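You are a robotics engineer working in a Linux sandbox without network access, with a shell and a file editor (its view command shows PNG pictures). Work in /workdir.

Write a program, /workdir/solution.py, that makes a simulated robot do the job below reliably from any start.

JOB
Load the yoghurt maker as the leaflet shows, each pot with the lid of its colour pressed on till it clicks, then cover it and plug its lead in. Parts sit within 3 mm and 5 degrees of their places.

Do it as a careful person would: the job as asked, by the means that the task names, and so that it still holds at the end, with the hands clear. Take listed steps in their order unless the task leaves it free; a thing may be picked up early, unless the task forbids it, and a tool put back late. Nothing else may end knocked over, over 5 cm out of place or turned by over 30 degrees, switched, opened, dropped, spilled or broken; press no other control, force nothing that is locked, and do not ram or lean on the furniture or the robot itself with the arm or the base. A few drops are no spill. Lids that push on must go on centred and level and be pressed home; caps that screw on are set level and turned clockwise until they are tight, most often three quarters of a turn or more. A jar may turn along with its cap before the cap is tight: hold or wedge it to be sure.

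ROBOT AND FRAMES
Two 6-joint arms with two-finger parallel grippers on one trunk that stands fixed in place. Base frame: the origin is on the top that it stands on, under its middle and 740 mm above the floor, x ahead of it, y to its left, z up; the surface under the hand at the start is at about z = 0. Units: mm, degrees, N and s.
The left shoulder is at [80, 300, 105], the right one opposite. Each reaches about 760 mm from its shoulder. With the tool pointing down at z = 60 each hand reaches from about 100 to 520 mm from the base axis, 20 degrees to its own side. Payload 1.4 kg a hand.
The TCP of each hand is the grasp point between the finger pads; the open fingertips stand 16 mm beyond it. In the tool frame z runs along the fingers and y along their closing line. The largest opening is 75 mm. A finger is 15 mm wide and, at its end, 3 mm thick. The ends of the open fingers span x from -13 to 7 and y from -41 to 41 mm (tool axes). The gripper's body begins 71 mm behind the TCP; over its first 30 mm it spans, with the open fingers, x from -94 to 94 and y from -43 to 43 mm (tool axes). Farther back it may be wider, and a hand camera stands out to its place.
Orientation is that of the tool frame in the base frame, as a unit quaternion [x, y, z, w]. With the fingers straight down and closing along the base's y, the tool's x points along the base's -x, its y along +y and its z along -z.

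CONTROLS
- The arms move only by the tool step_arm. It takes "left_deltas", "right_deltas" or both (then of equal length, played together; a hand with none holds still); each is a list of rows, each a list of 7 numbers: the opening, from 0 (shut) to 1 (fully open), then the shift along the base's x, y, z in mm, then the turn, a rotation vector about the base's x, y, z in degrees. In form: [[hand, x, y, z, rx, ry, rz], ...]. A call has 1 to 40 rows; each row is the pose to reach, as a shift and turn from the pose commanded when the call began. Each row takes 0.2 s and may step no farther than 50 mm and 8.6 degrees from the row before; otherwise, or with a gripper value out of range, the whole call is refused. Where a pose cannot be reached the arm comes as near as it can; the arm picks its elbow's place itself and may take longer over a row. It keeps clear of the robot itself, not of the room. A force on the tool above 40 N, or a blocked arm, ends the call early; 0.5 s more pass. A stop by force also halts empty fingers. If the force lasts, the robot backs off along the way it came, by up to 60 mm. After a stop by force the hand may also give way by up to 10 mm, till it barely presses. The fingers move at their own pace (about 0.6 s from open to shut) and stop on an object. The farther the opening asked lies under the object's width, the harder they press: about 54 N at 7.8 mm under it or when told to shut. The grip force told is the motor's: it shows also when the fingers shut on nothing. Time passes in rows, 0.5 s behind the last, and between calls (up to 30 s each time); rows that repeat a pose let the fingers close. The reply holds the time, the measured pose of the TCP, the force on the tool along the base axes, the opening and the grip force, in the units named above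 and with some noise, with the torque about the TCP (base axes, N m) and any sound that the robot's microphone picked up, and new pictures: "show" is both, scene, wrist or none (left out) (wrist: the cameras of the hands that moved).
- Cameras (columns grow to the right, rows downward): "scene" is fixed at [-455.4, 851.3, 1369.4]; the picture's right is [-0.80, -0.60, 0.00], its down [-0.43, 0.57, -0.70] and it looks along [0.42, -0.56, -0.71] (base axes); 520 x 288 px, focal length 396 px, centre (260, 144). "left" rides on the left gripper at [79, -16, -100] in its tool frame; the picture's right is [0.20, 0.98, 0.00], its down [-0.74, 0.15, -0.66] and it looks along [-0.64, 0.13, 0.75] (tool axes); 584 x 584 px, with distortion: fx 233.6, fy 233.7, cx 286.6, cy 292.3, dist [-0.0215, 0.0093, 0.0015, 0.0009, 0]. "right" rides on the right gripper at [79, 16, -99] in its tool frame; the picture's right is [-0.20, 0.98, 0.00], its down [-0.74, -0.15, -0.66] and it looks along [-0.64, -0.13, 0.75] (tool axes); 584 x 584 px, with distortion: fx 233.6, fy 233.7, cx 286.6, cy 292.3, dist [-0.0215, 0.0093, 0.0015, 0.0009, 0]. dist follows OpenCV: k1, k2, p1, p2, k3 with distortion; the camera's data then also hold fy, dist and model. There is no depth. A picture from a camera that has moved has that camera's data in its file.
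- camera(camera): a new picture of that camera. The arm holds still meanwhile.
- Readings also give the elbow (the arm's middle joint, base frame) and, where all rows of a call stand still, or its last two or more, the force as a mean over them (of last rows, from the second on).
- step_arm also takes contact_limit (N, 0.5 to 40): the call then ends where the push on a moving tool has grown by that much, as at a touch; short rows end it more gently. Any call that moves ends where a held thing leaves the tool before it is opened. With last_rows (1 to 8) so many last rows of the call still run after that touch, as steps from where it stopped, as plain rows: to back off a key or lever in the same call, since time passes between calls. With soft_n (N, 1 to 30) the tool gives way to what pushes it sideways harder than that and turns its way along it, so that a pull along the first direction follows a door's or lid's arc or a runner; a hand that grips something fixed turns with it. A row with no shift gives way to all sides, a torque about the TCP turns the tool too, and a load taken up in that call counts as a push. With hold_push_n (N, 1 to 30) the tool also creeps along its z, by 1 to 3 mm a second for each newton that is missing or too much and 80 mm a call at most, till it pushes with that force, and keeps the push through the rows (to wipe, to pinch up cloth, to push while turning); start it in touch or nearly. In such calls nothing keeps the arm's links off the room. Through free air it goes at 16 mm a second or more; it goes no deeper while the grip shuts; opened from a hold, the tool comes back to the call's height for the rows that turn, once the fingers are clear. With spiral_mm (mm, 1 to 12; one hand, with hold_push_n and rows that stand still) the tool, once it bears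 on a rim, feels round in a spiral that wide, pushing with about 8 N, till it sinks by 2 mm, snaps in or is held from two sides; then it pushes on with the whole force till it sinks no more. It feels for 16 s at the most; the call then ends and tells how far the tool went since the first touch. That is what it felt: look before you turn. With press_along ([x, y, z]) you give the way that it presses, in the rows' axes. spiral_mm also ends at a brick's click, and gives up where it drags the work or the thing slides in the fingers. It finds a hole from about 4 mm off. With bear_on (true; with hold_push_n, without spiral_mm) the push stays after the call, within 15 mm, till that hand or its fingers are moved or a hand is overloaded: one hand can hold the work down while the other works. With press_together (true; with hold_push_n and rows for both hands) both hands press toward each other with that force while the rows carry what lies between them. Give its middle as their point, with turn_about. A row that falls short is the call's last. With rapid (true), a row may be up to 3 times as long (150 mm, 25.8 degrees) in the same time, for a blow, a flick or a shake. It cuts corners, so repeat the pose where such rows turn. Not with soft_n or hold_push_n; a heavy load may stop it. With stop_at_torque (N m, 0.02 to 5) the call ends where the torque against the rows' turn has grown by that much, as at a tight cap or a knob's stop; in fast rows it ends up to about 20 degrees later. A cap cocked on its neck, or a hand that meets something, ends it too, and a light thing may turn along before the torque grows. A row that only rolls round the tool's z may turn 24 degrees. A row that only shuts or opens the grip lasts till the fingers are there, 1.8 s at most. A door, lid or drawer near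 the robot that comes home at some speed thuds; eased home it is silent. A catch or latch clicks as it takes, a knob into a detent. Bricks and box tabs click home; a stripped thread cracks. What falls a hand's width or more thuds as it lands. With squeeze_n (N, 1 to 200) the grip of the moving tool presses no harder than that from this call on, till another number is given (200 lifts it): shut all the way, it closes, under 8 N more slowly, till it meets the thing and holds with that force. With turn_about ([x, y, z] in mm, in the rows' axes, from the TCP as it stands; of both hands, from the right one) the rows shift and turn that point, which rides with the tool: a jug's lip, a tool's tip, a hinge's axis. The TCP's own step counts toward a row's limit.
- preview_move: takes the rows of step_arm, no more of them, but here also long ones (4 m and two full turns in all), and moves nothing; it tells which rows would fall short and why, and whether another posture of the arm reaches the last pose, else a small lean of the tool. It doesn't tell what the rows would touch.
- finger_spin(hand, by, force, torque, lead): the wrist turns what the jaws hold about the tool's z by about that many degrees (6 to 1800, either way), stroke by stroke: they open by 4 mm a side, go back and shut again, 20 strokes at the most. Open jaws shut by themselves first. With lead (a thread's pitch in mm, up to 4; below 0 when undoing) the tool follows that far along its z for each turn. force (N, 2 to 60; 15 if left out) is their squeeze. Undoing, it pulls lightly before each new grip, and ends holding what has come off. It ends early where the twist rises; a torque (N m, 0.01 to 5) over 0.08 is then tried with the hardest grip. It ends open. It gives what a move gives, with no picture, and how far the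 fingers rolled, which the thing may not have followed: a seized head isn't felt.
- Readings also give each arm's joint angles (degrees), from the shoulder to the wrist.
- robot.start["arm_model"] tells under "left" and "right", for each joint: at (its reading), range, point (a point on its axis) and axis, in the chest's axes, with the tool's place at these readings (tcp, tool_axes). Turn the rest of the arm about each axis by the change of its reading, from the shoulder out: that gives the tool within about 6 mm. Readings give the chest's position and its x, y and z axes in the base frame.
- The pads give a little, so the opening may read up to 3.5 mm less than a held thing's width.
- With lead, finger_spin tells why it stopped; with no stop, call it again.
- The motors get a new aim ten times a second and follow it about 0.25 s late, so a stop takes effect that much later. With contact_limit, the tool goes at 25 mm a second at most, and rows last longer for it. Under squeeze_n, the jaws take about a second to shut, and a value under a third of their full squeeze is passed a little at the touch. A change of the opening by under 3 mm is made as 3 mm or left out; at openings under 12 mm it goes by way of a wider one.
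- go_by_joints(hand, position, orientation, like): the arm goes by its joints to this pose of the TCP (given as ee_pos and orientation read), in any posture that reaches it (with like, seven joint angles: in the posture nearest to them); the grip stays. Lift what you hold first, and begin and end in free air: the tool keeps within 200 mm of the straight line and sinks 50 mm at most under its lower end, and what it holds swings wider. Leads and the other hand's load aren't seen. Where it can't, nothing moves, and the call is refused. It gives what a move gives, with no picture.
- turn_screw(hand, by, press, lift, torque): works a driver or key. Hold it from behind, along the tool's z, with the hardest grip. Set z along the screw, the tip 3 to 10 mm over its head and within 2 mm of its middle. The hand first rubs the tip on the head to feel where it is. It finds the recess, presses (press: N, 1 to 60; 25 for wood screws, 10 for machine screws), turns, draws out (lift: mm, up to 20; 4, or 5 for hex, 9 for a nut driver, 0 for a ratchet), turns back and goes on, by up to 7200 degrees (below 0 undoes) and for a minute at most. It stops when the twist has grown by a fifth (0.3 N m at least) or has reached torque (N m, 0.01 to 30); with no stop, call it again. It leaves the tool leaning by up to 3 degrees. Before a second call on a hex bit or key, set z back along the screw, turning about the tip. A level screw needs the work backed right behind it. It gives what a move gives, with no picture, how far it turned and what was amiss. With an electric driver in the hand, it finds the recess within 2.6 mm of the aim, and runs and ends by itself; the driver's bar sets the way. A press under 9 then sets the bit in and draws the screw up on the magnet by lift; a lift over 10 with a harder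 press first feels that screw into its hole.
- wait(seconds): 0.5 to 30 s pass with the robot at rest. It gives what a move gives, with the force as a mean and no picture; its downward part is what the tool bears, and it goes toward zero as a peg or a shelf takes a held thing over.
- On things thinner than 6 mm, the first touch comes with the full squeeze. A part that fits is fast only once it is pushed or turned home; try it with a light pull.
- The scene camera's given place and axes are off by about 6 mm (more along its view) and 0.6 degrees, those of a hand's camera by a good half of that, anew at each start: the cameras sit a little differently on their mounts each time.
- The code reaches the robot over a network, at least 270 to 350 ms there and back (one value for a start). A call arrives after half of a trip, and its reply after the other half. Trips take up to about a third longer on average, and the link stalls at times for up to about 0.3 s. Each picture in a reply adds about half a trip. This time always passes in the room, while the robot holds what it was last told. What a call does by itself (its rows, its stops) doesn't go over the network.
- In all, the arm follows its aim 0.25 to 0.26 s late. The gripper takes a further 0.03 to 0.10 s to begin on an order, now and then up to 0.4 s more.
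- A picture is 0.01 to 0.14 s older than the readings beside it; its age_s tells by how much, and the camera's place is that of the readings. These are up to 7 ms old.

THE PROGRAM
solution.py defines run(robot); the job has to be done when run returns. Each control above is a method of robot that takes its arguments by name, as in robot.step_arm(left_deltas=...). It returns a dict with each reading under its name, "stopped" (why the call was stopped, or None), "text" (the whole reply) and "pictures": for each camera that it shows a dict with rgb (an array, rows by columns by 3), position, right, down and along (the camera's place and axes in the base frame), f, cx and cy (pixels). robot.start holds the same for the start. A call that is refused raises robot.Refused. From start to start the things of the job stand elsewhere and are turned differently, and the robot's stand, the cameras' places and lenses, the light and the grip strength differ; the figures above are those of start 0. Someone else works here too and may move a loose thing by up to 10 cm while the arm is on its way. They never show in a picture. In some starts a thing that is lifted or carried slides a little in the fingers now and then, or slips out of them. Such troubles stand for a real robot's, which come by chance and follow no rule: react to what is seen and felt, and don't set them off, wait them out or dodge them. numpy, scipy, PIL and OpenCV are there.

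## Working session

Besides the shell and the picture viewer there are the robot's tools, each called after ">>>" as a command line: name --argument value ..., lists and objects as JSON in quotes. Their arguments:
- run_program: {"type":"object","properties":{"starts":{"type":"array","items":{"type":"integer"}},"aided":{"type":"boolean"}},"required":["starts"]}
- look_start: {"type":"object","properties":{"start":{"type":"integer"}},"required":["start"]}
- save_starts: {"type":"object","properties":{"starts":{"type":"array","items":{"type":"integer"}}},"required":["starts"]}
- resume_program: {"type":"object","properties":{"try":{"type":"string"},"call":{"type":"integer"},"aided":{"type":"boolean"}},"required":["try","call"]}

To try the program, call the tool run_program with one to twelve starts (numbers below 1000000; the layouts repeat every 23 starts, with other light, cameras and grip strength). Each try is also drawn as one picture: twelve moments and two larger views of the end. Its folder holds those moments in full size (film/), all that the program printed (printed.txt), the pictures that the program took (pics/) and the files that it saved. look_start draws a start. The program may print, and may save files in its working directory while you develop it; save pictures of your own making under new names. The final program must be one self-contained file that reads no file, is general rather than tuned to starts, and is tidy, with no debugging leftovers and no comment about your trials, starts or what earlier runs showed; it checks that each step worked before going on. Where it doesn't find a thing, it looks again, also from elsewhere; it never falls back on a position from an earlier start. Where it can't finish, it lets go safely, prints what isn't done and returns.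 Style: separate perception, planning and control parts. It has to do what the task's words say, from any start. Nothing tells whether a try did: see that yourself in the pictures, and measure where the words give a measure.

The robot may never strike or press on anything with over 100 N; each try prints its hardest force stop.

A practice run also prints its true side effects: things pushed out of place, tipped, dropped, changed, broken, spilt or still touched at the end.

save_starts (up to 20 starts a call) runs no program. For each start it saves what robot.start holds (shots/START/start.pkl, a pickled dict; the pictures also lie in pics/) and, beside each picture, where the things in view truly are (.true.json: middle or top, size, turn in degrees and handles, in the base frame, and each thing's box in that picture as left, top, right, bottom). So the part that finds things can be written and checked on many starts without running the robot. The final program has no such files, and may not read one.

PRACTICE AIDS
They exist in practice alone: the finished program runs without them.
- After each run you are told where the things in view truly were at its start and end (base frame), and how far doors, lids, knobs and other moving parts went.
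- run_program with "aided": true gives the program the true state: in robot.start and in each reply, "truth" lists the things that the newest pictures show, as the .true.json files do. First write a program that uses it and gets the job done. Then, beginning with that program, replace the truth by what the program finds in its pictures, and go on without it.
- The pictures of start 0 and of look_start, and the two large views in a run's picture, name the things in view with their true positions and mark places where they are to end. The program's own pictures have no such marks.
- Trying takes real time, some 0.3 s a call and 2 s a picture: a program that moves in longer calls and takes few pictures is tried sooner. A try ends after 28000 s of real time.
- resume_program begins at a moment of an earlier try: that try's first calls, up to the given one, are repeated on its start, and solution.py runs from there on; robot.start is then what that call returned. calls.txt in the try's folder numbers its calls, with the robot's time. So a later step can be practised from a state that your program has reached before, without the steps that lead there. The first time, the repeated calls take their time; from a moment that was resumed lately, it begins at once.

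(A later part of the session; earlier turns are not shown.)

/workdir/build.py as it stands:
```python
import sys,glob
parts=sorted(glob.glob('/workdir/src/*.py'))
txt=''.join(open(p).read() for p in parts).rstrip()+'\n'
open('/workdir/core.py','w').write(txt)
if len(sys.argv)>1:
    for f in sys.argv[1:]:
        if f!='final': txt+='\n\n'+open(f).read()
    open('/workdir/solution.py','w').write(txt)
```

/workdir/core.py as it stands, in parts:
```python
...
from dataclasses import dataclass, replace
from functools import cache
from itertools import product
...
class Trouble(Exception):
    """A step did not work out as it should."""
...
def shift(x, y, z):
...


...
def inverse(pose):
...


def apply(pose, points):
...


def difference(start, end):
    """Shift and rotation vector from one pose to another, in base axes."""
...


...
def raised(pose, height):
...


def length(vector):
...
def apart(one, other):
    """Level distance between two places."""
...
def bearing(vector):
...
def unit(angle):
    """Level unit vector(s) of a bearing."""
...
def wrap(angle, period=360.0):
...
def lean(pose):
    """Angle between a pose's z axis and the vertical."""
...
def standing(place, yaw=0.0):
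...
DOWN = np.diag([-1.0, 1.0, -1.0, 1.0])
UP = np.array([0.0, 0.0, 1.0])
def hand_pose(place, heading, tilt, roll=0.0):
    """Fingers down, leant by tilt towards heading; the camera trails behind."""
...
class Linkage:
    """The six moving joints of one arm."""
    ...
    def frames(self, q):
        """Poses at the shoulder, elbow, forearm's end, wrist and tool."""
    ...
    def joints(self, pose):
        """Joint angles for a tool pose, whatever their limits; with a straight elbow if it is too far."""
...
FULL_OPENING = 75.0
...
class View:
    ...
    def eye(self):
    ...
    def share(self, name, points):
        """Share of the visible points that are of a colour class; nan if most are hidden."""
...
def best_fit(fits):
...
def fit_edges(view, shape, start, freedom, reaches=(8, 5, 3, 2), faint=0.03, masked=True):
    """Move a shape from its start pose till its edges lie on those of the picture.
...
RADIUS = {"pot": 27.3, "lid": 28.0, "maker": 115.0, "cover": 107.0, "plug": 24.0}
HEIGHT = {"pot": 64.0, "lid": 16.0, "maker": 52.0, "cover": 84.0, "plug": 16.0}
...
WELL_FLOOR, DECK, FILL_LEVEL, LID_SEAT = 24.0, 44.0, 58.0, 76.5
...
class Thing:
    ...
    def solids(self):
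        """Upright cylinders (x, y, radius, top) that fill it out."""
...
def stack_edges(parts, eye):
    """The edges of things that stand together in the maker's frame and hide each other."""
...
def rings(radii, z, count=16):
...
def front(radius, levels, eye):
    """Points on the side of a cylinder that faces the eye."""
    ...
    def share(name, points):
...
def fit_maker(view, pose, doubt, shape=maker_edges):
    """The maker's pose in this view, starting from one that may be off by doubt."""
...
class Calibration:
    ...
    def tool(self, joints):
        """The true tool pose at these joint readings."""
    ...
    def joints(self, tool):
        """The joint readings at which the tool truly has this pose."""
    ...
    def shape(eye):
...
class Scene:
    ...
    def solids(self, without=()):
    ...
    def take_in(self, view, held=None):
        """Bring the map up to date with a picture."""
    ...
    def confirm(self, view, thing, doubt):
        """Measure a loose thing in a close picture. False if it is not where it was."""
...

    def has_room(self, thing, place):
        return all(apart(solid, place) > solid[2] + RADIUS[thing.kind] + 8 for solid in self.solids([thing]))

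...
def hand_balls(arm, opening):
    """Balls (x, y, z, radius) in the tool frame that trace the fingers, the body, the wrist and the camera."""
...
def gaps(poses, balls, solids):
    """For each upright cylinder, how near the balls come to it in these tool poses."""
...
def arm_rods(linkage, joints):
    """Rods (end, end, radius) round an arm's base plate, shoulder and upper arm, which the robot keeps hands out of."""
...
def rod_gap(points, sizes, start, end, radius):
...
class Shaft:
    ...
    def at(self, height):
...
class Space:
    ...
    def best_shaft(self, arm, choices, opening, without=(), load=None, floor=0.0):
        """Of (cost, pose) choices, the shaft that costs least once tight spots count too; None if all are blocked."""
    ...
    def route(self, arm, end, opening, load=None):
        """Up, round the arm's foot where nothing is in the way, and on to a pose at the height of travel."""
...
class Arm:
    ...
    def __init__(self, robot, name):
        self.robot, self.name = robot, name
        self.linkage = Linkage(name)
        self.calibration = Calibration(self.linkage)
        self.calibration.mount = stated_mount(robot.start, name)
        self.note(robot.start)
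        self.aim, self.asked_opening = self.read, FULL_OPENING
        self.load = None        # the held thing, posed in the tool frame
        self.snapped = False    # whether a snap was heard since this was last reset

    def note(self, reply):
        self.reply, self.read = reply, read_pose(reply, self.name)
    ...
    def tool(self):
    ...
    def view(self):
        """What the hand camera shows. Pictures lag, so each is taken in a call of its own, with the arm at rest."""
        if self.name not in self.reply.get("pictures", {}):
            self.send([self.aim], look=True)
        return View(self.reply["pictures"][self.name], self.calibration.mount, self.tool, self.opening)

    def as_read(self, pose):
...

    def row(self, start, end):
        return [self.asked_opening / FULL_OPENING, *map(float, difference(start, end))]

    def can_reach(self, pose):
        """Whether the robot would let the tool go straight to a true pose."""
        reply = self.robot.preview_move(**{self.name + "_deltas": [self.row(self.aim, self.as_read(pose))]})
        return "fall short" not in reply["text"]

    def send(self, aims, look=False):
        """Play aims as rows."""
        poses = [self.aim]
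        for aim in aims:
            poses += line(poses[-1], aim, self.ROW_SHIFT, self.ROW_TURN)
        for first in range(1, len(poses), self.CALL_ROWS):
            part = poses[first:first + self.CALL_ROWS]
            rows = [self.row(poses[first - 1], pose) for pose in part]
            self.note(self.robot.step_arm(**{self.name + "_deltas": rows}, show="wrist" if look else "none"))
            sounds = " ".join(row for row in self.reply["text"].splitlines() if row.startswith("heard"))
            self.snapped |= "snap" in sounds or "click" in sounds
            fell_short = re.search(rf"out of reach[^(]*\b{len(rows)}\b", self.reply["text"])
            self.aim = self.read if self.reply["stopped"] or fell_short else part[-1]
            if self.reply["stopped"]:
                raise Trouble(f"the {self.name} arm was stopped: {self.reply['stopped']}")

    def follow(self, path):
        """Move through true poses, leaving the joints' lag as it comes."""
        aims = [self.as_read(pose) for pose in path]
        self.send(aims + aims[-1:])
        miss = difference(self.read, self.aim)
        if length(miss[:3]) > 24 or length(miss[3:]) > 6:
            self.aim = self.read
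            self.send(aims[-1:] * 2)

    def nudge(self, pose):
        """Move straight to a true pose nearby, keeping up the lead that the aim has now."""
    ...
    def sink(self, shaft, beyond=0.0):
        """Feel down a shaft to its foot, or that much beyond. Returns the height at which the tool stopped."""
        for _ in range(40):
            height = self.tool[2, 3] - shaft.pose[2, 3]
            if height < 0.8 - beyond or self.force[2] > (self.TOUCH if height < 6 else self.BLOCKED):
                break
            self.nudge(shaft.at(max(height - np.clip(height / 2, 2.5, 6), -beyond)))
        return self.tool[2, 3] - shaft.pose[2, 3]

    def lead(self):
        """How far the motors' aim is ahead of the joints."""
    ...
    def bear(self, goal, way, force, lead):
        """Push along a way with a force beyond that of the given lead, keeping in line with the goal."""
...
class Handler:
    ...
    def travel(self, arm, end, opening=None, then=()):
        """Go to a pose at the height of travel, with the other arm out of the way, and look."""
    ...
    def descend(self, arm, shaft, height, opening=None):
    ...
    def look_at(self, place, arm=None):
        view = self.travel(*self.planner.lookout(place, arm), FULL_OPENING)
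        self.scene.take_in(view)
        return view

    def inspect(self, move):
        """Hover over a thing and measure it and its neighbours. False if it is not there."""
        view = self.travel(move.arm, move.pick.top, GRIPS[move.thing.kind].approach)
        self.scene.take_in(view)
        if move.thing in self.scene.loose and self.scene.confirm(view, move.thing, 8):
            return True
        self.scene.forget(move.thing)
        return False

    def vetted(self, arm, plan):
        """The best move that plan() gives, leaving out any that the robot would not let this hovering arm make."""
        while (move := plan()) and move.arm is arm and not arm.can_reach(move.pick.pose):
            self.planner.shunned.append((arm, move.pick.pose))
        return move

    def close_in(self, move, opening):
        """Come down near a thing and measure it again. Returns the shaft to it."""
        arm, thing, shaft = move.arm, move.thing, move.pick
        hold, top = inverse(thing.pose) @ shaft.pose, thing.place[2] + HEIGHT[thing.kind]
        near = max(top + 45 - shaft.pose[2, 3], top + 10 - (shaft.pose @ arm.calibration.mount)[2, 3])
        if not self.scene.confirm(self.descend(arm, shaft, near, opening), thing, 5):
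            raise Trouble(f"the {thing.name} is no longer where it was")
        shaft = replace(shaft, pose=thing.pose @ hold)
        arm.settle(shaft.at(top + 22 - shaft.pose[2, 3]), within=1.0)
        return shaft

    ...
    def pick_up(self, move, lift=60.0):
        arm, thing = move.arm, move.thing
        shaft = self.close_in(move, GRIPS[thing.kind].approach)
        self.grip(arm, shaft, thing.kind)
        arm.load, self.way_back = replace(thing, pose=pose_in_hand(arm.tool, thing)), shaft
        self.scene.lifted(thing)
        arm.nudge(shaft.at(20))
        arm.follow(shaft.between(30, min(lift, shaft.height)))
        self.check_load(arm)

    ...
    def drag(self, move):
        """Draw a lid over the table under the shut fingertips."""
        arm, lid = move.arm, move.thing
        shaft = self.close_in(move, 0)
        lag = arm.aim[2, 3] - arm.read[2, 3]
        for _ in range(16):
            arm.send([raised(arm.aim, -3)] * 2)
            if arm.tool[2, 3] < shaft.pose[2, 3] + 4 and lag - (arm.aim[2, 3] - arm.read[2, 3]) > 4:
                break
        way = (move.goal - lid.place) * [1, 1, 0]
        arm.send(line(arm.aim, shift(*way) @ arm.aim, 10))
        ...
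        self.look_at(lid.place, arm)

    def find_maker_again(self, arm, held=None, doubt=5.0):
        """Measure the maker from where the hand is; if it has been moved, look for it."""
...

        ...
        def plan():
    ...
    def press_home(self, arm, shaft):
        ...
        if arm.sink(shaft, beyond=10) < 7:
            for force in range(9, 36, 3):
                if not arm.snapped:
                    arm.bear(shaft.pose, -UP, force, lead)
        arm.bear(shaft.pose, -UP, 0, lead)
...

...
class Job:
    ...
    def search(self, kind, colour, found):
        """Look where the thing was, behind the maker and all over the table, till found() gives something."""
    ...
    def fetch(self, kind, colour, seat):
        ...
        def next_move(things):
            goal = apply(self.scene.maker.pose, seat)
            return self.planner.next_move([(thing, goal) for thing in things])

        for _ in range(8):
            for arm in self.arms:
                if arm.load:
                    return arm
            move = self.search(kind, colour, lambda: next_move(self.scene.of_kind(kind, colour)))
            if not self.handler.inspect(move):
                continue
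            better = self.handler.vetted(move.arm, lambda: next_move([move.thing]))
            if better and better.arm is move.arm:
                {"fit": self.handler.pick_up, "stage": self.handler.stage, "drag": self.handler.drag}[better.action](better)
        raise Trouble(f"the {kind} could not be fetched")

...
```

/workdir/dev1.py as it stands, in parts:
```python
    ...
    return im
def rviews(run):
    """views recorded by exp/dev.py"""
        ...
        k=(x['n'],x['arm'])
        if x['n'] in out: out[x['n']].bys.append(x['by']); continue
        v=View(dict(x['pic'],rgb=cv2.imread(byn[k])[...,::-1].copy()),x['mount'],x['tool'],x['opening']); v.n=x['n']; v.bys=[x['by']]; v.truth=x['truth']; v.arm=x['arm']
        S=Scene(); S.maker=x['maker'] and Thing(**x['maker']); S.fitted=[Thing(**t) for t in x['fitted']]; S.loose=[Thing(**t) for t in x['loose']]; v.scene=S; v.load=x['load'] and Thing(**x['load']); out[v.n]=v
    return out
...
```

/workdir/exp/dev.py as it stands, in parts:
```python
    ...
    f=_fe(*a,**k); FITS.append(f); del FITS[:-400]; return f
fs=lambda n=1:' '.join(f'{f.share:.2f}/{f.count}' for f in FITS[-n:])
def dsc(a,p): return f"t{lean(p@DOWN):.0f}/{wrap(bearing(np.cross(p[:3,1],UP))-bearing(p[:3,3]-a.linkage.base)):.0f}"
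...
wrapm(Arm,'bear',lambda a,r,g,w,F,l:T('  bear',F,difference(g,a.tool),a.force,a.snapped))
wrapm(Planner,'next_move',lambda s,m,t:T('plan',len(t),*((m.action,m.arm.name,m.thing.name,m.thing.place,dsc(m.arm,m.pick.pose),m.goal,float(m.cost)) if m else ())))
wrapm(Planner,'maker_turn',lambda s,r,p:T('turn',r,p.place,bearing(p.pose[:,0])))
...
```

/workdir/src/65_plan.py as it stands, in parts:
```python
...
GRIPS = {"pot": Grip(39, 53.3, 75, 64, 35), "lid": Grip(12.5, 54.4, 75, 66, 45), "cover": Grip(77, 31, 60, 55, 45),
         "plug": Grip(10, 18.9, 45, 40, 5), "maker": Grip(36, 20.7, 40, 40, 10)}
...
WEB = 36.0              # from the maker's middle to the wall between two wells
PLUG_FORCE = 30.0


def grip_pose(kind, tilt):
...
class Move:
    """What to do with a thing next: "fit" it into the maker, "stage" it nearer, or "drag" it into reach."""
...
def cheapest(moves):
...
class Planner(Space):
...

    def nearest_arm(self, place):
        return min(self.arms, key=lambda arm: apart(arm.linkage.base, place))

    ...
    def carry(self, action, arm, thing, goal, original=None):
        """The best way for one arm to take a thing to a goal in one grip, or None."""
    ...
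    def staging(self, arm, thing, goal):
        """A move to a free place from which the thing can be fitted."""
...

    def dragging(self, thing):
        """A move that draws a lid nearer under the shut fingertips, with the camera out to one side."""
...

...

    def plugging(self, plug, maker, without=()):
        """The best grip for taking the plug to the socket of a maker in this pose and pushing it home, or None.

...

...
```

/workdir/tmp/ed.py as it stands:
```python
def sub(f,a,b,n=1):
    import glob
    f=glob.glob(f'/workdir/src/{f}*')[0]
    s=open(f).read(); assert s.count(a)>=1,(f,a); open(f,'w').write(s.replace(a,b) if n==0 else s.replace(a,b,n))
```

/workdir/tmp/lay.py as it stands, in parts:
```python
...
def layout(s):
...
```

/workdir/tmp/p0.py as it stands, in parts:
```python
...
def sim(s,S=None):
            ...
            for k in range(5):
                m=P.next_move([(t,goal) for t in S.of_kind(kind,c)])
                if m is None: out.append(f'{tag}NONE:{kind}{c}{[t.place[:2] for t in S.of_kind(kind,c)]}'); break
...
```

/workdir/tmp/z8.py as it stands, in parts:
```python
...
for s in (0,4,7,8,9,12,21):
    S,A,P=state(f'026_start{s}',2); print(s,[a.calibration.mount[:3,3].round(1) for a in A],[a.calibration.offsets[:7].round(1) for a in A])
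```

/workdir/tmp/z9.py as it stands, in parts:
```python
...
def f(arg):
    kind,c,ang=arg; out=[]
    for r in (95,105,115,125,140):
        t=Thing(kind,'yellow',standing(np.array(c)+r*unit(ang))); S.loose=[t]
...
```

```bash
cd /workdir && cat > tmp/z10.py <<'EOF'
from dev1 import *
import collections
out=sum((pickle.load(open(f'runs/027_start{s}/prev.pkl','rb')) for s in (8,9)),[])
C=collections.Counter(); D=[]
for name,pose,op,g,txt in out:
    l=[x for x in txt.split('\n') if 'short' in x or 'every' in x][0]
    k=re.sub(r'[\d.]+ (mm|degrees)','#',l)[:150]; C[k.replace('left','X').replace('right','X')]+=1
    D.append((name,pose,op,g,l))
for k,v in C.most_common(12): print(v,k)
for name,pose,op,g,l in sorted(D,key=lambda d:-d[3]):
    if 'row 3 (' in l and ': row 3' in l and g>6:
        L=Linkage(name); v=pose[:3,3]-L.base; print(name,f'g{g:.0f} r{length(v[:2]):.0f} b{bearing(v)*L.side:.0f} z{v[2]:.0f} t{lean(pose@DOWN):.0f} as{wrap(bearing(np.cross(pose[:3,1],UP))-bearing(v))*L.side:.0f} op{op}',l[70:130])
EOF
./py tmp/z10.py | head -70
```

```text
379 every row is in reach
297 X hand would fall short: row 3 (row 3: the arm would meet the robot's body; short by # and #; no clear posture reaches the last pose from here; it
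189 X hand would fall short: row 3 (row 3: the arm would meet the robot's body; short by # and #; no clear posture reaches the last pose from here)
126 X hand would fall short: row 3 (row 3: the arm would meet the robot's body; short by # and #; no clear posture reaches the last pose from here; it 
21 X hand would fall short: row 3 (row 3: the arm would meet the robot's body; short by # and #; another posture of the arm reaches the last pose)
14 X hand would fall short: row 2, 3 (row 2: the arm would meet the robot's body; short by # and #; no clear posture reaches the last pose from here;
10 X hand would fall short: row 2, 3 (row 2: the arm would meet the robot's body; short by # and #; no clear posture reaches the last pose from here)
4 X hand would fall short: row 2, 3 (row 2: the arm would meet the robot's body; short by # and #; no clear posture reaches the last pose from here; 
right g24 r134 b37 z21 t14 as-89 op64 t's body; short by 24.0 mm and 0.0 degrees; another posture 
right g23 r132 b-40 z21 t21 as80 op64 t's body; short by 45.0 mm and 0.0 degrees; another posture 
left g22 r131 b-33 z21 t13 as85 op64 's body; short by 41.0 mm and 0.0 degrees; another posture o
left g20 r129 b37 z21 t4 as-84 op64 's body; short by 44.0 mm and 0.0 degrees; no clear posture 
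right g19 r139 b34 z21 t25 as64 op75 t's body; short by 35.0 mm and 0.0 degrees; another posture 
left g19 r132 b46 z21 t11 as-72 op64 's body; short by 36.0 mm and 0.0 degrees; no clear posture 
left g18 r128 b-40 z21 t14 as79 op64 's body; short by 53.0 mm and 0.0 degrees; no clear posture 
right g18 r133 b44 z21 t20 as-77 op75 t's body; short by 40.0 mm and 0.0 degrees; no clear posture
right g18 r137 b42 z21 t23 as59 op64 t's body; short by 38.0 mm and 0.0 degrees; another posture 
left g17 r153 b-59 z21 t14 as-92 op64 's body; short by 4.0 mm and 0.0 degrees; no clear posture r
right g16 r126 b37 z21 t24 as-74 op64 t's body; short by 63.0 mm and 0.0 degrees; no clear posture
left g16 r159 b69 z21 t12 as-94 op64 's body; short by 12.0 mm and 0.0 degrees; no clear posture 
right g16 r126 b-31 z21 t1 as73 op64 t's body; short by 44.0 mm and 0.0 degrees; no clear posture
left g16 r131 b51 z48 t7 as-77 op64 's body; short by 15.0 mm and 0.0 degrees; no clear posture 
left g15 r136 b-57 z21 t25 as62 op75 's body; short by 45.0 mm and 0.0 degrees; another posture o
right g15 r131 b34 z21 t24 as-86 op75 t's body; short by 40.0 mm and 0.0 degrees; no clear posture
right g15 r134 b-44 z21 t21 as-62 op75 t's body; short by 39.0 mm and 0.0 degrees; another posture 
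left g15 r127 b36 z21 t10 as-61 op64 's body; short by 29.0 mm and 0.0 degrees; no clear posture 
right g15 r131 b36 z21 t23 as-91 op75 t's body; short by 37.0 mm and 0.0 degrees; another posture 
right g15 r148 b53 z21 t19 as-94 op75 t's body; short by 7.0 mm and 0.0 degrees; no clear posture 
right g15 r130 b-35 z21 t2 as-73 op75 t's body; short by 28.0 mm and 0.0 degrees; another posture 
right g14 r128 b48 z21 t16 as-69 op64 t's body; short by 55.0 mm and 0.0 degrees; no clear posture
left g14 r135 b45 z21 t17 as55 op75 's body; short by 7.0 mm and 0.0 degrees; no clear posture r
left g14 r128 b-35 z21 t14 as84 op75 's body; short by 49.0 mm and 0.0 degrees; no clear posture 
left g14 r130 b-44 z21 t11 as-77 op64 's body; short by 43.0 mm and 0.0 degrees; no clear posture 
left g13 r128 b46 z21 t23 as-80 op64 's body; short by 57.0 mm and 0.0 degrees; no clear posture 
right g13 r139 b-49 z21 t15 as92 op75 t's body; short by 4.0 mm and 0.0 degrees; no clear posture 
left g13 r156 b71 z21 t8 as-81 op64 's body; short by 13.0 mm and 0.0 degrees; no clear posture 
right g13 r145 b-54 z21 t15 as-40 op75 t's body; short by 4.0 mm and 0.0 degrees; no clear posture 
right g13 r138 b-53 z21 t9 as-43 op64 t's body; short by 14.0 mm and 0.0 degrees; no clear posture
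left g13 r128 b-36 z21 t23 as82 op75 's body; short by 56.0 mm and 0.0 degrees; no clear posture 
right g13 r156 b64 z21 t9 as55 op75 t's body; short by 6.0 mm and 0.0 degrees; no clear posture 
left g13 r140 b-55 z21 t5 as-57 op64 's body; short by 14.0 mm and 0.0 degrees; no clear posture 
right g12 r136 b52 z21 t10 as-85 op75 t's body; short by 7.0 mm and 0.0 degrees; no clear posture 
left g12 r130 b32 z21 t7 as-70 op75 's body; short by 42.0 mm and 0.0 degrees; no clear posture 
right g12 r156 b70 z21 t10 as-94 op64 t's body; short by 16.0 mm and 0.0 degrees; no clear posture
right g12 r141 b-54 z21 t18 as-89 op64 t's body; short by 12.0 mm and 0.0 degrees; no clear posture
right g12 r129 b-32 z21 t8 as-71 op75 t's body; short by 47.0 mm and 0.0 degrees; no clear posture
right g12 r151 b61 z21 t10 as44 op75 t's body; short by 6.0 mm and 0.0 degrees; no clear posture 
right g12 r146 b60 z21 t5 as76 op64 t's body; short by 18.0 mm and 0.0 degrees; no clear posture
right g12 r131 b-34 z21 t18 as-61 op75 t's body; short by 43.0 mm and 0.0 degrees; no clear posture
right g12 r129 b-42 z21 t14 as-45 op75 t's body; short by 10.0 mm and 0.0 degrees; no clear posture
left g12 r124 b39 z21 t10 as-68 op64 's body; short by 56.0 mm and 0.0 degrees; no clear posture 
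right g12 r123 b40 z21 t16 as-93 op64 t's body; short by 59.0 mm and 0.0 degrees; no clear posture
right g12 r136 b56 z21 t15 as-80 op64 t's body; short by 12.0 mm and 0.0 degrees; no clear posture
right g12 r138 b48 z21 t7 as48 op75 t's body; short by 10.0 mm and 0.0 degrees; no clear posture
left g12 r150 b72 z48 t8 as-88 op64 's body; short by 8.0 mm and 0.0 degrees; no clear posture r
right g11 r138 b58 z48 t2 as55 op64 t's body; short by 14.0 mm and 0.0 degrees; no clear posture
left g11 r139 b45 z21 t8 as47 op75 's body; short by 4.0 mm and 0.0 degrees; another posture of
left g11 r158 b75 z21 t24 as72 op64 's body; short by 27.0 mm and 0.0 degrees; no clear posture 
right g11 r158 b68 z21 t2 as58 op75 t's body; short by 4.0 mm and 0.0 degrees; no clear posture 
left g11 r123 b34 z21 t8 as-55 op75 's body; short by 12.0 mm and 0.0 degrees; another posture o
left g11 r141 b-79 z47 t25 as56 op75 's body; short by 6.0 mm and 0.0 degrees; no clear posture r
right g11 r129 b-46 z21 t19 as58 op75 t's body; short by 51.0 mm and 0.0 degrees; another posture 
right g11 r132 b-50 z21 t7 as-52 op64 t's body; short by 22.0 mm and 0.0 degrees; no clear posture
left g11 r129 b-45 z48 t0 as39 op75 's body; short by 6.0 mm and 0.0 degrees; no clear posture r
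left g10 r160 b-81 z21 t4 as-67 op64 's body; short by 11.0 mm and 0.0 degrees; no clear posture 
right g10 r123 b-43 z21 t24 as-82 op64 t's body; short by 65.0 mm and 0.0 degrees; no clear posture
left g10 r127 b36 z48 t9 as-67 op64 's body; short by 23.0 mm and 0.0 degrees; no clear posture 
left g10 r128 b-52 z48 t10 as67 op64 's body; short by 21.0 mm and 0.0 degrees; no clear posture 
left g10 r158 b-68 z21 t20 as86 op75 's body; short by 7.0 mm and 0.0 degrees; no clear posture r
right g10 r127 b-31 z21 t22 as-69 op75 t's body; short by 64.0 mm and 0.0 degrees; no clear posture
```

```bash
cd /workdir && cat > tmp/z11.py <<'EOF'
from dev1 import *
class A:
    def __init__(s,n): s.linkage=Linkage(n)
D=[]  # (kind: 0 free,1 boundary,2 blocked), pose, name, opening, link arm, q
def add(k,name,pose,op,other=None):
    L=Linkage(name); lk,q=(Linkage('left' if name=='right' else 'right'),other) if other is not None else (L,L.joints(pose))
    b=hand_balls(A(name),op); F=lk.frames(q); P=apply(pose,b[:,:3]); sd=lk.side
    D.append((k,(P-lk.base)*[1,sd,1],apply(inverse(standing(lk.base,sd*q[0])),P)*[1,sd,1],apply(inverse(F[0]),P)*[1,sd,1],name,pose,op,other is not None))
for s in (8,9):
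  for name,pose,op,g,txt in pickle.load(open(f'runs/027_start{s}/prev.pkl','rb')):
    if 'every row' in txt: add(0,name,pose,op); add(0,name,raised(pose,25),op)
    elif 'short: row 3' in txt:
        h=float(re.search(r'short by ([\d.]+) mm',txt)[1]); add(1,name,raised(pose,h-1.5),op); add(0,name,raised(pose,h+20),op)
for tag,name,pose,oj,mount,txt in pickle.load(open('runs/025_start4/prev.pkl','rb'))[0]:
    if tag.startswith('mast') or 'another posture' in txt: continue
    add(0 if 'every' in txt else 2,name,pose,75,oj if tag.startswith('other') else None)
K=np.array([d[0] for d in D]); P0,P1,P2=(np.array([d[i] for d in D],np.float32) for i in (1,2,3)); nb=P0.shape[1]; print(np.bincount(K),nb)
def box(P,c,h): 
    d=np.abs(P-np.float32(c))-np.abs(np.float32(h)); return np.linalg.norm(np.maximum(d,0),axis=2)+np.minimum(d.max(2),0)
def gap(p,parts=False,arg=False):
    R=np.zeros(nb,np.float32); R[-1]=p[0]; R[-3:-1]=p[1]; R[-21:-3]=p[2]
    g=np.array([box(P0,(0,0,0),(p[3],p[4],p[5]))-p[6], box(P1,(p[7],p[17],p[8]),(0,p[9],p[10]))-p[11], box(P2,(p[12],0,130+p[13]),(0,p[14],130))-p[15], box(P1,(0,0,0),(0,0,60))-p[16]])-R
    if arg: return g.argmin(2)
    return g.min(2) if parts else g.min((0,2))
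def res(p):
    g=gap(p); return np.r_[np.where(K==1,g,np.where(K==0,np.minimum(g,0),np.maximum(g,0))),(p-p0)/15]
p0=np.array([15,25,0, 25,90,15,25, 20,100,15,0,48, 0,0,10,42, 45,0.])
r=least_squares(res,p0,loss='soft_l1',f_scale=2,diff_step=None,x_scale=10,max_nfev=30,jac=lambda p:np.array([(res(p+e)-res(p-e))/1. for e in np.eye(len(p))*.5]).T)
p=r.x; print(p.round(1),r.cost); g=gap(p); G=gap(p,1); W=gap(p,arg=True)
print('boundary pct',np.percentile(g[K==1],[1,5,25,50,75,95,99]),'free',np.percentile(g[K==0],[0,1,3,5]),'blocked',np.percentile(g[K==2],[90,95,99,100]))
for j in range(4):
    m=(K==1)&(G.argmin(0)==j); print(j,m.sum(),g[m].mean().round(1) if m.any() else '',g[m].std().round(1) if m.any() else '',np.unique(W[j][m],return_counts=True))
e=np.abs(res(p)[:len(K)])
for i in np.argsort(-e)[:22]:
    d=D[i]; L=Linkage(d[4]); v=d[5][:3,3]-L.base; j=G[:,i].argmin()
    print(K[i],d[7],d[4],G[:,i].round(),W[j,i],f'r{length(v[:2]):.0f} b{bearing(v)*L.side:.0f} z{v[2]:.0f} t{lean(d[5]@DOWN):.0f} as{wrap(bearing(np.cross(d[5][:3,1],UP))-bearing(v))*L.side:.0f} op{d[6]}')
EOF
time ./py tmp/z11.py
```

```text
[1800  633  387] 153
[ 8.5 25.  -2.6  7.4 76.9 28.6 41.6  8.7 92.6  0.  -0.  60.   1.5  8.8 -0.  50.1 45.   4.2] 2343.70846205177
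boundary pct [-6.67 -5.07 -2.09  0.04  2.54  6.09  8.27] free [-10.19  -3.21  -0.81   0.13] blocked [-0.38  1.33  7.99 14.91]
0 249 0.4 3.0 (array([ 22,  23,  24,  25,  33,  34,  35,  66,  67,  68,  77,  79,  88,  89,  90,  91,  99, 100, 101, 102, 103, 110, 111, 112, 113, 114, 115, 121, 122, 123, 124, 125, 126]), array([16,  2,  1,  1, 11,  2,  1,  2,  1,  1,  3,  2,  2,  1,  2,  1,  7,  1,  1,  1,  1, 57, 12,  9,  8,  2,  3, 60,  6, 10,  7,  7,  8]))
1 50 0.7 3.4 (array([ 67, 109, 117, 119, 120, 128, 130, 131, 152]), array([ 1,  1,  1,  6,  4,  1,  6,  4, 26]))
2 334 0.2 3.6 (array([ 69,  71,  74,  75,  82,  83,  85,  86,  98, 115, 116, 117, 118, 119, 120, 126, 127, 128, 129, 130, 131, 144, 145, 152]), array([  1,   2,   3,   1,   1,   3,   1,   2,   2,   3,  12,   8,  15,  35,  12,   7,  11,   8,  14,  43,  11,   2,   1, 136]))
3 0   (array([], dtype=int64), array([], dtype=int64))
2 True left [36. 16. 15. 39.] 87 r527 b80 z96 t32 as-39 op75
1 False right [26. 14. 15. 46.] 130 r134 b37 z44 t14 as-89 op64
1 False left [33. 14. 12. 46.] 130 r131 b-33 z61 t13 as85 op64
2 True left [37. 12. 23. 38.] 42 r592 b77 z20 t34 as33 op75
1 False right [32. 13. 11. 46.] 119 r132 b-40 z64 t21 as80 op64
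0 True right [-10.  11.  24.  19.] 152 r621 b76 z20 t56 as-27 op75
1 False left [27. 10. 10. 46.] 119 r129 b37 z64 t4 as-84 op64
2 True right [10. 11. 23. 36.] 25 r503 b79 z20 t15 as6 op75
0 True right [60.  1. -9. 43.] 31 r633 b81 z128 t61 as10 op75
2 True right [12.  9. 21. 32.] 32 r520 b78 z20 t18 as7 op75
1 False right [25. 13.  9. 43.] 85 r123 b40 z79 t16 as-93 op64
1 False left [16. 10.  9. 45.] 119 r131 b51 z61 t7 as-77 op64
1 False left [14.  9.  8. 45.] 119 r130 b-44 z63 t11 as-77 op64
1 False right [11. -4. -8. 31.] 131 r111 b74 z72 t25 as-40 op75
1 False left [ 2.  6. -8. 47.] 152 r105 b-41 z66 t10 as-16 op75
1 False left [28. 11.  8. 47.] 119 r128 b46 z76 t23 as-80 op64
1 False right [16. 12.  8. 43.] 119 r123 b48 z81 t19 as84 op64
1 False left [31. 13.  8. 46.] 130 r128 b-40 z73 t14 as79 op64
1 False right [ 9.  9.  8. 40.] 129 r119 b-57 z84 t6 as-87 op64
0 True left [-8. 10. 15. 22.] 121 r509 b84 z77 t41 as-20 op75
1 False left [ 8. 37. 38. 65.] 113 r159 b69 z32 t12 as-94 op64
2 True right [20.  8. 19. 38.] 136 r522 b77 z20 t15 as19 op75
real	1m58.392s
user	1m52.511s
sys	0m5.818s
```

```bash
cd /workdir && PYTHONPATH=tmp python3 - <<'EOF'
from ed import sub
sub('60','''    return [(linkage.base + (0, -72, 15), linkage.base + (0, 72, 15), 42),
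            (*apply(shoulder, [(0, -25, 0), (0, 25, 0)]), 30), (*apply(shoulder, [(0, 0, 0), (0, 0, linkage.UPPER)]), 40)]''','''    joint, elbow = apply(shoulder, [(0, 0, 0), (0, 0, linkage.UPPER)])
    return [(linkage.base + (0, -77, 26), linkage.base + (0, 77, 26), 47), (linkage.base + (0, 0, 85), joint, 55),
            (joint, elbow, 50)]''')
sub('60','0.6 * balls[:, 3]','0.4 * balls[:, 3]')
EOF
cat > tmp/z12.py <<'EOF'
exec(open('tmp/z11.py').read().split("def box(")[0])
def g(d):
    L=Linkage(d[4]); b=hand_balls(A(d[4]),d[6]); P=apply(d[5],b[:,:3])
    return min(rod_gap(P,.4*b[:,3],*r) for r in arm_rods(L,L.joints(d[5])))
own=np.array([not d[7] for d in D]); G=np.array([g(d) if not d[7] else 0 for d in D])
print('boundary pct',np.percentile(G[(K==1)&own],[1,5,25,50,75,95,99]),'free',np.percentile(G[(K==0)&own],[0,1,3,5]),'blocked',np.percentile(G[(K==2)&own],[90,95,99,100]))
EOF
./py tmp/z12.py; sed -i 's/^args=.*/args=[(k,(60,-300,0),x) for k in("lid","pot") for x in (-70,-54,-30,0,55,70)]/; s/(95,105,115,125,140)/(105,115,122,130,140)/' tmp/z9.py; time ./py tmp/z9.py; cat > tmp/z13.py <<'EOF'
from dev1 import *
sys.path.insert(0,'tmp'); from lay import layout
for s in range(23):
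    o=[]
    for t in layout(s):
        if 'pot' in t['name']:
            for b in (-300,300):
                v=np.array(t['centre'][:2])-(60,b)
                if length(v)<150: o.append(f"{t['name'].split()[-1]} r{length(v):.0f} b{bearing(v)*(1 if b<0 else -1):.0f}")
    print(s,o,end='; ')
EOF
./py tmp/z13.py
```

```text
[1800  633  387] 153
boundary pct [-11.94  -9.72  -5.03  -1.96   1.19   4.79   6.58] free [-14.36  -8.5   -5.78  -4.18] blocked [-2.38 -1.16  3.59  5.88]
lid (60, -300, 0)  -70 ------------------ | ------------------ | rt0/55    c13 g 3 | rt10/51   c 9 g 5 | rt10/50   c 6 g10
lid (60, -300, 0)  -54 ------------------ | ------------------ | rt0/55    c13 g 6 | rt10/51   c 9 g 5 | rt10/50   c 6 g10
lid (60, -300, 0)  -30 rt5/-25   c10 g 2 | rt5/-30   c 8 g 7 | rt5/-30   c 6 g14 | rt5/-30   c 5 g21 | rt10/-30  c 4 g22
lid (60, -300, 0)    0 rt0/-30   c11 g 7 | rt5/-30   c 8 g 7 | rt5/-30   c 6 g14 | rt5/-30   c 5 g21 | rt10/-30  c 4 g22
lid (60, -300, 0)   55 rt0/-25   c11 g 5 | rt5/-30   c 8 g 7 | rt5/-30   c 6 g14 | rt5/-30   c 5 g21 | rt10/-30  c 4 g22
lid (60, -300, 0)   70 rt0/-25   c11 g 3 | rt5/-25   c 8 g 6 | rt10/-25  c 7 g 7 | rt10/-25  c 5 g11 | rt10/-25  c 4 g16
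pot (60, -300, 0)  -70 ------------------ | rt0/50   nc16 g 2 | rt5/45    c10 g 2 | rt10/51   c 7 g 3 | rt10/50   c 4 g12
pot (60, -300, 0)  -54 ------------------ | rt0/50   nc16 g 2 | rt15/-20 nc 9 g 2 | rt15/-20  c 5 g 4 | rt15/-25  c 2 g13
pot (60, -300, 0)  -30 rt5/-20   c 8 g 4 | rt10/-25  c 5 g 6 | rt10/-25  c 3 g13 | rt15/-25  c 2 g13 | rt15/-30  c 1 g18
pot (60, -300, 0)    0 rt5/-20   c 8 g 4 | rt10/-25  c 6 g 6 | rt10/-25  c 4 g12 | rt15/-25  c 2 g13 | rt15/-30  c 1 g18
pot (60, -300, 0)   55 rt5/-20   c 8 g 5 | rt15/-20  c 5 g 3 | rt10/-25  c 4 g12 | rt15/-25  c 2 g13 | rt15/-25  c 1 g17
pot (60, -300, 0)   70 rt5/-20   c 8 g 4 | rt15/-20  c 5 g 3 | rt10/-25  c 4 g12 | rt15/-25  c 2 g13 | rt15/-25  c 1 g18
0 ['lid r116 b49']; 1 ['lid r125 b49']; 2 []; 3 ['pot r117 b23']; 4 ['pot r111 b-8']; 5 ['pot r115 b49']; 6 []; 7 []; 8 ['lid r122 b-54', 'lid r115 b55']; 9 []; 10 ['pot r109 b-5']; 11 []; 12 ['pot r122 b21']; 13 []; 14 []; 15 ['lid r106 b16']; 16 ['pot r148 b-63']; 17 ['pot r123 b-21']; 18 ['pot r137 b32']; 19 ['lid r121 b41']; 20 ['pot r140 b-61']; 21 []; 22 []; 
real	1m31.259s
user	2m52.779s
sys	0m0.084s
```

```bash
cd /workdir && grep -h "out of reach" runs/02[2346]_*/trace.txt | grep -v "would meet" | sed -E 's/^[0-9]+ [0-9]+s//; s/[0-9.]+ mm and [0-9.]+ deg/#/; s/\| .*//' | cut -c1-170 | sort | uniq -c | sort -rn | head; grep -c "out of reach.*would meet" runs/02[2346]_*/trace.txt; grep -h "out of reach.*would meet" runs/026_start{0,4,8,9,12,21}/trace.txt | cut -c1-190 | head
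```

```text
      1  ! left hand out of reach, approached as far as the arm can: row 1 (row 1: the arm can't take that pose from this posture; short by #rees) 
      1  ! left hand out of reach, approached as far as the arm can: row 1 (row 1: joint 4 at its end (1 is at the shoulder); short by #rees) 
runs/022_start1/trace.txt:0
runs/023_start0/trace.txt:0
runs/023_start12/trace.txt:0
runs/023_start4/trace.txt:0
runs/023_start7/trace.txt:0
runs/026_start0/trace.txt:0
runs/026_start12/trace.txt:1
runs/026_start21/trace.txt:0
runs/026_start4/trace.txt:0
runs/026_start7/trace.txt:180
runs/026_start8/trace.txt:0
runs/026_start9/trace.txt:0
543 982s ! left hand out of reach, approached as far as the arm can: row 27 (row 27: the arm would meet the other arm; short by 7.0 mm and 1.0 degrees) | left joints allow a turn about the t
```

```bash
cd /workdir && ./trc 026_start12 540 550; PYTHONPATH=tmp python3 - <<'EOF'
from ed import sub
sub('60','''(0, 77, 26), 47), (linkage.base + (0, 0, 85), joint, 55),
            (joint, elbow, 50)]''','''(0, 77, 26), 45), (linkage.base + (0, 0, 85), joint, 54),
            (joint, elbow, 48)]''')
# --- control
sub('70','''        self.snapped = False    # whether a snap was heard since this was last reset
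''','''        self.snapped = False    # whether a snap was heard since this was last reset
        self.held_off = False   # whether the robot cut the last move short to keep clear of itself
''')
sub('70','''        if self.name not in self.reply.get("pictures", {}):
            self.send([self.aim], look=True)
        return''','''        for _ in range(0 if self.name in self.reply.get("pictures", {}) else 3):
            before = self.read
            self.send([self.aim], look=True)
            if length(difference(before, self.read)[:3]) < 2.5:
                break
        return''')
sub('70','''    def row(self, start, end):
        return [self.asked_opening / FULL_OPENING, *map(float, difference(start, end))]

    def can_reach(self, pose):
        """Whether the robot would let the tool go straight to a true pose."""
        reply = self.robot.preview_move(**{self.name + "_deltas": [self.row(self.aim, self.as_read(pose))]})
        return "fall short" not in reply["text"]
''','''    def deltas(self, start, aims, opening):
        return {self.name + "_deltas": [[opening / FULL_OPENING, *map(float, difference(start, aim))] for aim in aims]}

    def may_follow(self, path, opening):
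        """Whether the robot would find the arm clear of itself all along a path of true poses."""
        reply = self.robot.preview_move(**self.deltas(self.aim, map(self.as_read, path), opening))
        return "would meet" not in reply["text"]
''')
sub('70','''            rows = [self.row(poses[first - 1], pose) for pose in part]
            self.note(self.robot.step_arm(**{self.name + "_deltas": rows}, show="wrist" if look else "none"))
            sounds = " ".join(row for row in self.reply["text"].splitlines() if row.startswith("heard"))
            self.snapped |= "snap" in sounds or "click" in sounds
            fell_short = re.search(rf"out of reach[^(]*\\b{len(rows)}\\b", self.reply["text"])
            self.aim = self.read if self.reply["stopped"] or fell_short else part[-1]
            if self.reply["stopped"]:
                raise Trouble(f"the {self.name} arm was stopped: {self.reply['stopped']}")
''','''            self.note(self.robot.step_arm(**self.deltas(poses[first - 1], part, self.asked_opening),
                                          show="wrist" if look else "none"))
            text, stopped = self.reply["text"], self.reply["stopped"]
            self.snapped |= bool(re.search(r"heard.*(snap|click)", text))
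            self.held_off = "would meet" in text
            fell_short = re.search(rf"out of reach[^(]*\\b{len(part)}\\b", text)
            self.aim = self.read if stopped or self.held_off or fell_short else part[-1]
            if stopped:
                raise Trouble(f"the {self.name} arm was stopped")
            if self.held_off:
                return
''')
sub('70','''        self.send(aims + aims[-1:])
        miss = difference(self.read, self.aim)
        if length(miss[:3]) > 24 or length(miss[3:]) > 6:
            self.aim = self.read
            self.send(aims[-1:] * 2)
''','''        for _ in range(4):
            self.send(aims + aims[-1:])
            miss = difference(self.read, aims[-1])
            if length(miss[:3]) < 24 and length(miss[3:]) < 6:
                return
            nearest = int(np.argmin([length(difference(self.read, aim)[:3]) for aim in aims]))
            self.aim, aims = self.read, aims[nearest + 2:] or aims[-1:]
        raise Trouble(f"the {self.name} hand does not get to where it should")
''')
sub('70','''            self.nudge(shaft.at(max(height - np.clip(height / 2, 2.5, 6), -beyond)))
''','''            self.nudge(shaft.at(max(height - np.clip(height / 2, 2.5, 6), -beyond)))
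            if self.held_off:
                break
''')
# --- handler
sub('75','''        self.scene.take_in(view)
        return view

    def inspect''','''        self.scene.take_in(view)
        for thing in self.scene.loose:
            if apart(thing.place, place) < 40 and thing.error > 5:
                self.scene.confirm(view, thing, 12)

    def inspect''')
sub('75','''        view = self.travel(move.arm, move.pick.top, GRIPS[move.thing.kind].approach)
        self.scene.take_in(view)
        if move''','''        view = self.travel(move.arm, move.pick.top, move.pick.opening or FULL_OPENING)
        self.scene.take_in(view)
        if move''')
sub('75','''        while (move := plan()) and move.arm is arm and not arm.can_reach(move.pick.pose):
            self.planner.shunned.append((arm, move.pick.pose))
        return move

    def close_in(self, move, opening):''','''        for _ in range(8):
            move = plan()
            if move is None or move.arm is not arm:
                break
            path = self.planner.route(arm, move.pick.top, move.pick.opening)[::-3][:30][::-1]
            if arm.may_follow(path + [raised(move.pick.pose, -3)], move.pick.opening):
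                return move
            self.planner.shun(move)
        return None

    def close_in(self, move):''')
sub('75','self.descend(arm, shaft, near, opening), thing, 5)','self.descend(arm, shaft, near, shaft.opening), thing, 5)')
sub('75','self.close_in(move, GRIPS[thing.kind].approach)','self.close_in(move)')
sub('75','self.close_in(move, 0)','self.close_in(move)')
sub('75','''            if arm.tool[2, 3] < shaft.pose[2, 3] + 4 and lag - (arm.aim[2, 3] - arm.read[2, 3]) > 4:
                break''','''            presses = lag - (arm.aim[2, 3] - arm.read[2, 3]) > 4 or arm.force[2] > arm.TOUCH + 2
            if presses and arm.tool[2, 3] < shaft.pose[2, 3] + 4:
                break''')
sub('75','''            for force in range(9, 36, 3):
                if not arm.snapped:
                    arm.bear(shaft.pose, -UP, force, lead)''','''            for force in range(6, 36, 3):
                if not arm.snapped and arm.force[2] < 34:
                    arm.bear(shaft.pose, -UP, force, lead)''')
# --- plan
sub('65','''    def nearest_arm(''','''    def shun(self, move):
        self.shunned.append((move.arm, move.pick.pose))

    def nearest_arm(''')
s=open('src/65_plan.py').read(); i=s.index('    def dragging('); j=s.index('    def plugging(')
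s=s[:i]+'''    def dragging(self, lid):
        """A move that draws a lid under the shut fingertips: nearer if it is far, or away from an arm's foot."""
        arm = self.nearest_arm(lid.place)
        outward, far = bearing(lid.place - arm.linkage.base), apart(lid.place, arm.linkage.base)
        top = lid.place + HEIGHT["lid"] * UP
        if far > 400:       # with the camera out to one side
            choices = [(tilt / 10, hand_pose(top - 10 * unit(outward), outward, tilt, roll) @ shift(0, 0, -20))
                       for tilt in (45, 52, 58, 64, 70) for roll in (90, -90)]
            ways = [-np.clip(far - 570, 50, 120) * unit(outward + aside) for aside in (0, 25, -25)]
        else:
            choices = [(abs(aside) / 45, hand_pose(top + 6 * unit(outward), outward + aside, tilt) @ shift(0, 0, -16))
                       for tilt in (0, 5, 10, 20) for aside in range(-60, 61, 15)]
            ways = [50 * unit(outward + aside) for aside in (0, 35, -35)]
        pick = self.best_shaft(arm, choices, 0, without=[lid])
        if pick is None or 160 < far <= 400:
            return None

        def open_part(way):
            steps = np.outer(np.linspace(0, 1, 11), way)
            free = [gaps([shift(*step) @ pick.pose], hand_balls(arm, 0), self.scene.solids([lid])).min() > 5
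                    and self.scene.has_room(lid, lid.place + step, 2) for step in steps[1:]]
            return steps[np.cumprod(free).sum()]

        way = max(map(open_part, ways), key=lambda way: round(length(way)))
        return Move("drag", arm, lid, pick, lid.place + way, DRAG_COST + pick.cost) if length(way) > 15 else None

    def next_move(self, things, goal):
        """The best move for getting any of these things to a goal in the maker, or None."""
        fitter = self.nearest_arm(self.scene.maker.place)
        things = sorted(things, key=lambda thing: apart(thing.place, fitter.linkage.base))
        move = cheapest(self.carry("fit", fitter, thing, goal) for thing in things)
        for thing in things:
            move = move or cheapest(self.staging(arm, thing, goal) for arm in self.arms)
        if move and move.cost < DRAG_COST:
            return move
        return cheapest([move] + [self.dragging(thing) for thing in things if thing.kind == "lid"])

'''+s[j:]
open('src/65_plan.py','w').write(s)
sub('65','PLUG_FORCE = 30.0\n','PLUG_FORCE = 30.0\nDRAG_COST = 8.0\n')
sub('55','''    def has_room(self, thing, place):
        return all(apart(solid, place) > solid[2] + RADIUS[thing.kind] + 8 for''','''    def has_room(self, thing, place, margin=8.0):
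        return all(apart(solid, place) > solid[2] + RADIUS[thing.kind] + margin for''')
# --- job
sub('80','''            goal = apply(self.scene.maker.pose, seat)
            return self.planner.next_move([(thing, goal) for thing in things])
''','''            return self.planner.next_move(things, apply(self.scene.maker.pose, seat))
''')
sub('80','''            if not self.handler.inspect(move):
                continue
            better = self.handler.vetted(move.arm, lambda: next_move([move.thing]))
            if better and better.arm is move.arm:
                {"fit": self.handler.pick_up, "stage": self.handler.stage, "drag": self.handler.drag}[better.action](better)
''','''            try:
                if self.handler.inspect(move):
                    move = self.handler.vetted(move.arm, partial(next_move, [move.thing]))
                    if move:
                        actions[move.action](move)
            except Trouble:
                self.planner.shun(move)
                raise
''')
sub('80','''        for _ in range(8):
            for arm in self.arms:
                if arm.load:''','''        actions = {"fit": self.handler.pick_up, "stage": self.handler.stage, "drag": self.handler.drag}
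        for _ in range(10):
            for arm in self.arms:
                if arm.load:''')
sub('10','from functools import cache','from functools import cache, partial')
EOF
sed -i 's/P.next_move(\[(t,goal) for t in S.of_kind(kind,c)\])/P.next_move(S.of_kind(kind,c),goal)/' tmp/p0.py
sed -i "s/wrapm(Planner,'next_move',lambda s,m,t:/wrapm(Planner,'next_move',lambda s,m,t,g:/" exp/dev.py
```

```text
542 974s  admit True 1.00/46 [ 0.5 -0.9  0.2] ([341., 323.,  76.]), 0)
542 974s STEP 14 lid_pot ('yellow', 3) cpu77
542 974s plan 2 fit left yellow lid [ 107.  -156.4    0. ] t15/-30 [336.  198.2  75. ] 4.08
543 982s ! left hand : row 27 (row 27: the arm would meet the other arm; short by 7.0 mm and 1.0 degrees) 
544 983s  drift 1.66
544 983s  confirm yellow lid True [ 106.7 -158.8    3.5] 0.96/44 ([ 120., -155.,    0.]), 0)
544 983s plan 1 fit left yellow lid [ 106.7 -158.8    3.5] t15/-30 [336.  198.2  75. ] 4.24
547 990s  drift 0.85
547 990s  confirm yellow lid True [ 106.2 -159.1    4.9] 1.00/47 ([ 120., -155.,    0.]), 0)
```

```bash
cd /workdir && PYTHONPATH=tmp python3 - <<'EOF'
from ed import sub
sub('75','''    def vetted(self, arm, plan):''','''    def is_allowed(self, move):
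        try:
            path = self.planner.route(move.arm, move.pick.top, move.pick.opening)[::-3][:30][::-1]
        except Trouble:
            return False
        return move.arm.may_follow(path + [raised(move.pick.pose, -3)], move.pick.opening)

    def vetted(self, arm, plan):''')
sub('75','''            path = self.planner.route(arm, move.pick.top, move.pick.opening)[::-3][:30][::-1]
            if arm.may_follow(path + [raised(move.pick.pose, -3)], move.pick.opening):
                return move
''','''            if self.is_allowed(move):
                return move
''')
EOF
cat > tmp/z14.py <<'EOF'
from dev1 import *
V=rviews('026_start12')
for n in (623,626,633,640):
    v=V[n]; c=[t for t in V[n+4 if n+4 in V else n].scene.loose if t.kind=='cover'][0]
    v.blockers=[o.blocker for o in v.scene.things() if o.kind!='cover' and o.error<8]
    f=fit_edges(v,c.edges,c.pose,[5,5,5,0,0,0],(8,5,3,2,2)); c=replace(c,pose=f.pose); eye=apply(inverse(c.pose),v.eye); sh=lambda n,p:v.share(n,apply(c.pose,p))
    print(n,f.share,sh('green',front(14,(71,75,79),eye)),sh('green',rings((45,70,95),55)),sh('table',front(107,(8,20,32),eye)),eye)
# lids only through the cover
for s in (0,4,9,12):
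  V=rviews(f'026_start{s}')
  for n,v in V.items():
    if v.load and v.load.kind=='cover' and 'find_maker_again' in v.bys:
        S=v.scene; held=replace(v.load,pose=v.tool@v.load.pose); v.blockers=[held.blocker]
        parts=[p for p in S.fitted if p.kind=='lid']; sh=lambda eye: stack_edges(parts,eye)
        f=best_fit(fit_maker(v,S.maker.pose,d,sh) for d in (4,8)); p=standing(apply(f.pose, DECK * UP) - DECK * UP)
        fl=[fit_maker(v,shift(*(r*unit(a)))@S.maker.pose,8,sh) for r in (25,50,72) for a in range(0,360,30)]
        fl=best_fit(x for x in fl if apart(x.pose[:3,3],f.pose[:3,3])>10)
        print(s,n,f'{f.share:.2f}/{f.count}',p[:3,3]-S.maker.place,round(lean(f.pose),1),f'false {fl.share:.2f}/{fl.count}')
EOF
./py tmp/z14.py
```

```text
bash:  5963 Killed                     ./py tmp/z14.py
```

```bash
cd /workdir && python3 - <<'EOF'
s=open('dev1.py').read()
s=s.replace('def rviews(run):','def rviews(run,keep=lambda x:True):').replace("        if x['n'] in out: out[x['n']].bys.append(x['by']); continue\n","        if x['n'] in out: out[x['n']].bys.append(x['by']); continue\n        if not keep(x): continue\n")
open('dev1.py','w').write(s)
s=open('tmp/z14.py').read()
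s=s.replace("rviews('026_start12')","rviews('026_start12',lambda x:620<x['n']<650)").replace("rviews(f'026_start{s}')","rviews(f'026_start{s}',lambda x:x['load'] and x['load']['kind']=='cover')")
open('tmp/z14.py','w').write(s)
EOF
./py tmp/z14.py
```

```text
623 0.8837209302325582 1.0 0.021739130839705467 0.5454545617103577 [-89.58 -76.69 190.44]
626 0.9302325581395349 1.0 0.023777173832058907 0.47724610567092896 [-89.11 -76.43 192.06]
633 0.8809523809523809 1.0 0.02653341181576252 0.4366210997104645 [-89.73 -76.6  192.44]
640 0.8837209302325582 1.0 0.03459201380610466 nan [-86.03 -73.   185.39]
```

```bash
cd /workdir && sed -i "s/ and 'find_maker_again' in v.bys:/ and apart(v.tool[:3,3],v.scene.maker.place)<40:/" tmp/z14.py && ./py tmp/z14.py | tail -n +5
```

```text
0 644 0.78/221 [-0.11 -1.25 -1.15] 0.5 false 0.13/38
0 646 0.77/226 [-0.04  0.91  0.1 ] 0.5 false 0.12/39
0 648 0.81/234 [0.16 0.21 0.04] 0.6 false 0.11/32
4 555 0.74/204 [1.07 1.07 0.83] 0.6 false 0.16/39
4 557 0.72/203 [-0.3   0.34 -0.24] 0.5 false 0.16/40
4 559 0.71/197 [0.26 0.15 0.26] 0.6 false 0.16/38
9 644 0.49/146 [-2.15  1.64 -0.36] 0.7 false 0.11/33
9 648 0.51/149 [-2.29  1.45  0.3 ] 0.7 false 0.10/29
9 678 0.50/149 [-2.65  1.01  0.03] 0.7 false 0.11/31
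9 682 0.49/148 [-1.95  2.57 -0.04] 0.5 false 0.12/36
9 715 0.52/153 [-1.92  1.33 -0.04] 0.6 false 0.14/41
12 652 0.64/183 [-0.38 -0.17 -2.06] 0.3 false 0.14/34
12 656 0.63/180 [-0.48  0.06 -1.61] 0.2 false 0.11/33
12 694 0.64/184 [ 0.01 -0.58 -1.91] 0.4 false 0.10/27
```

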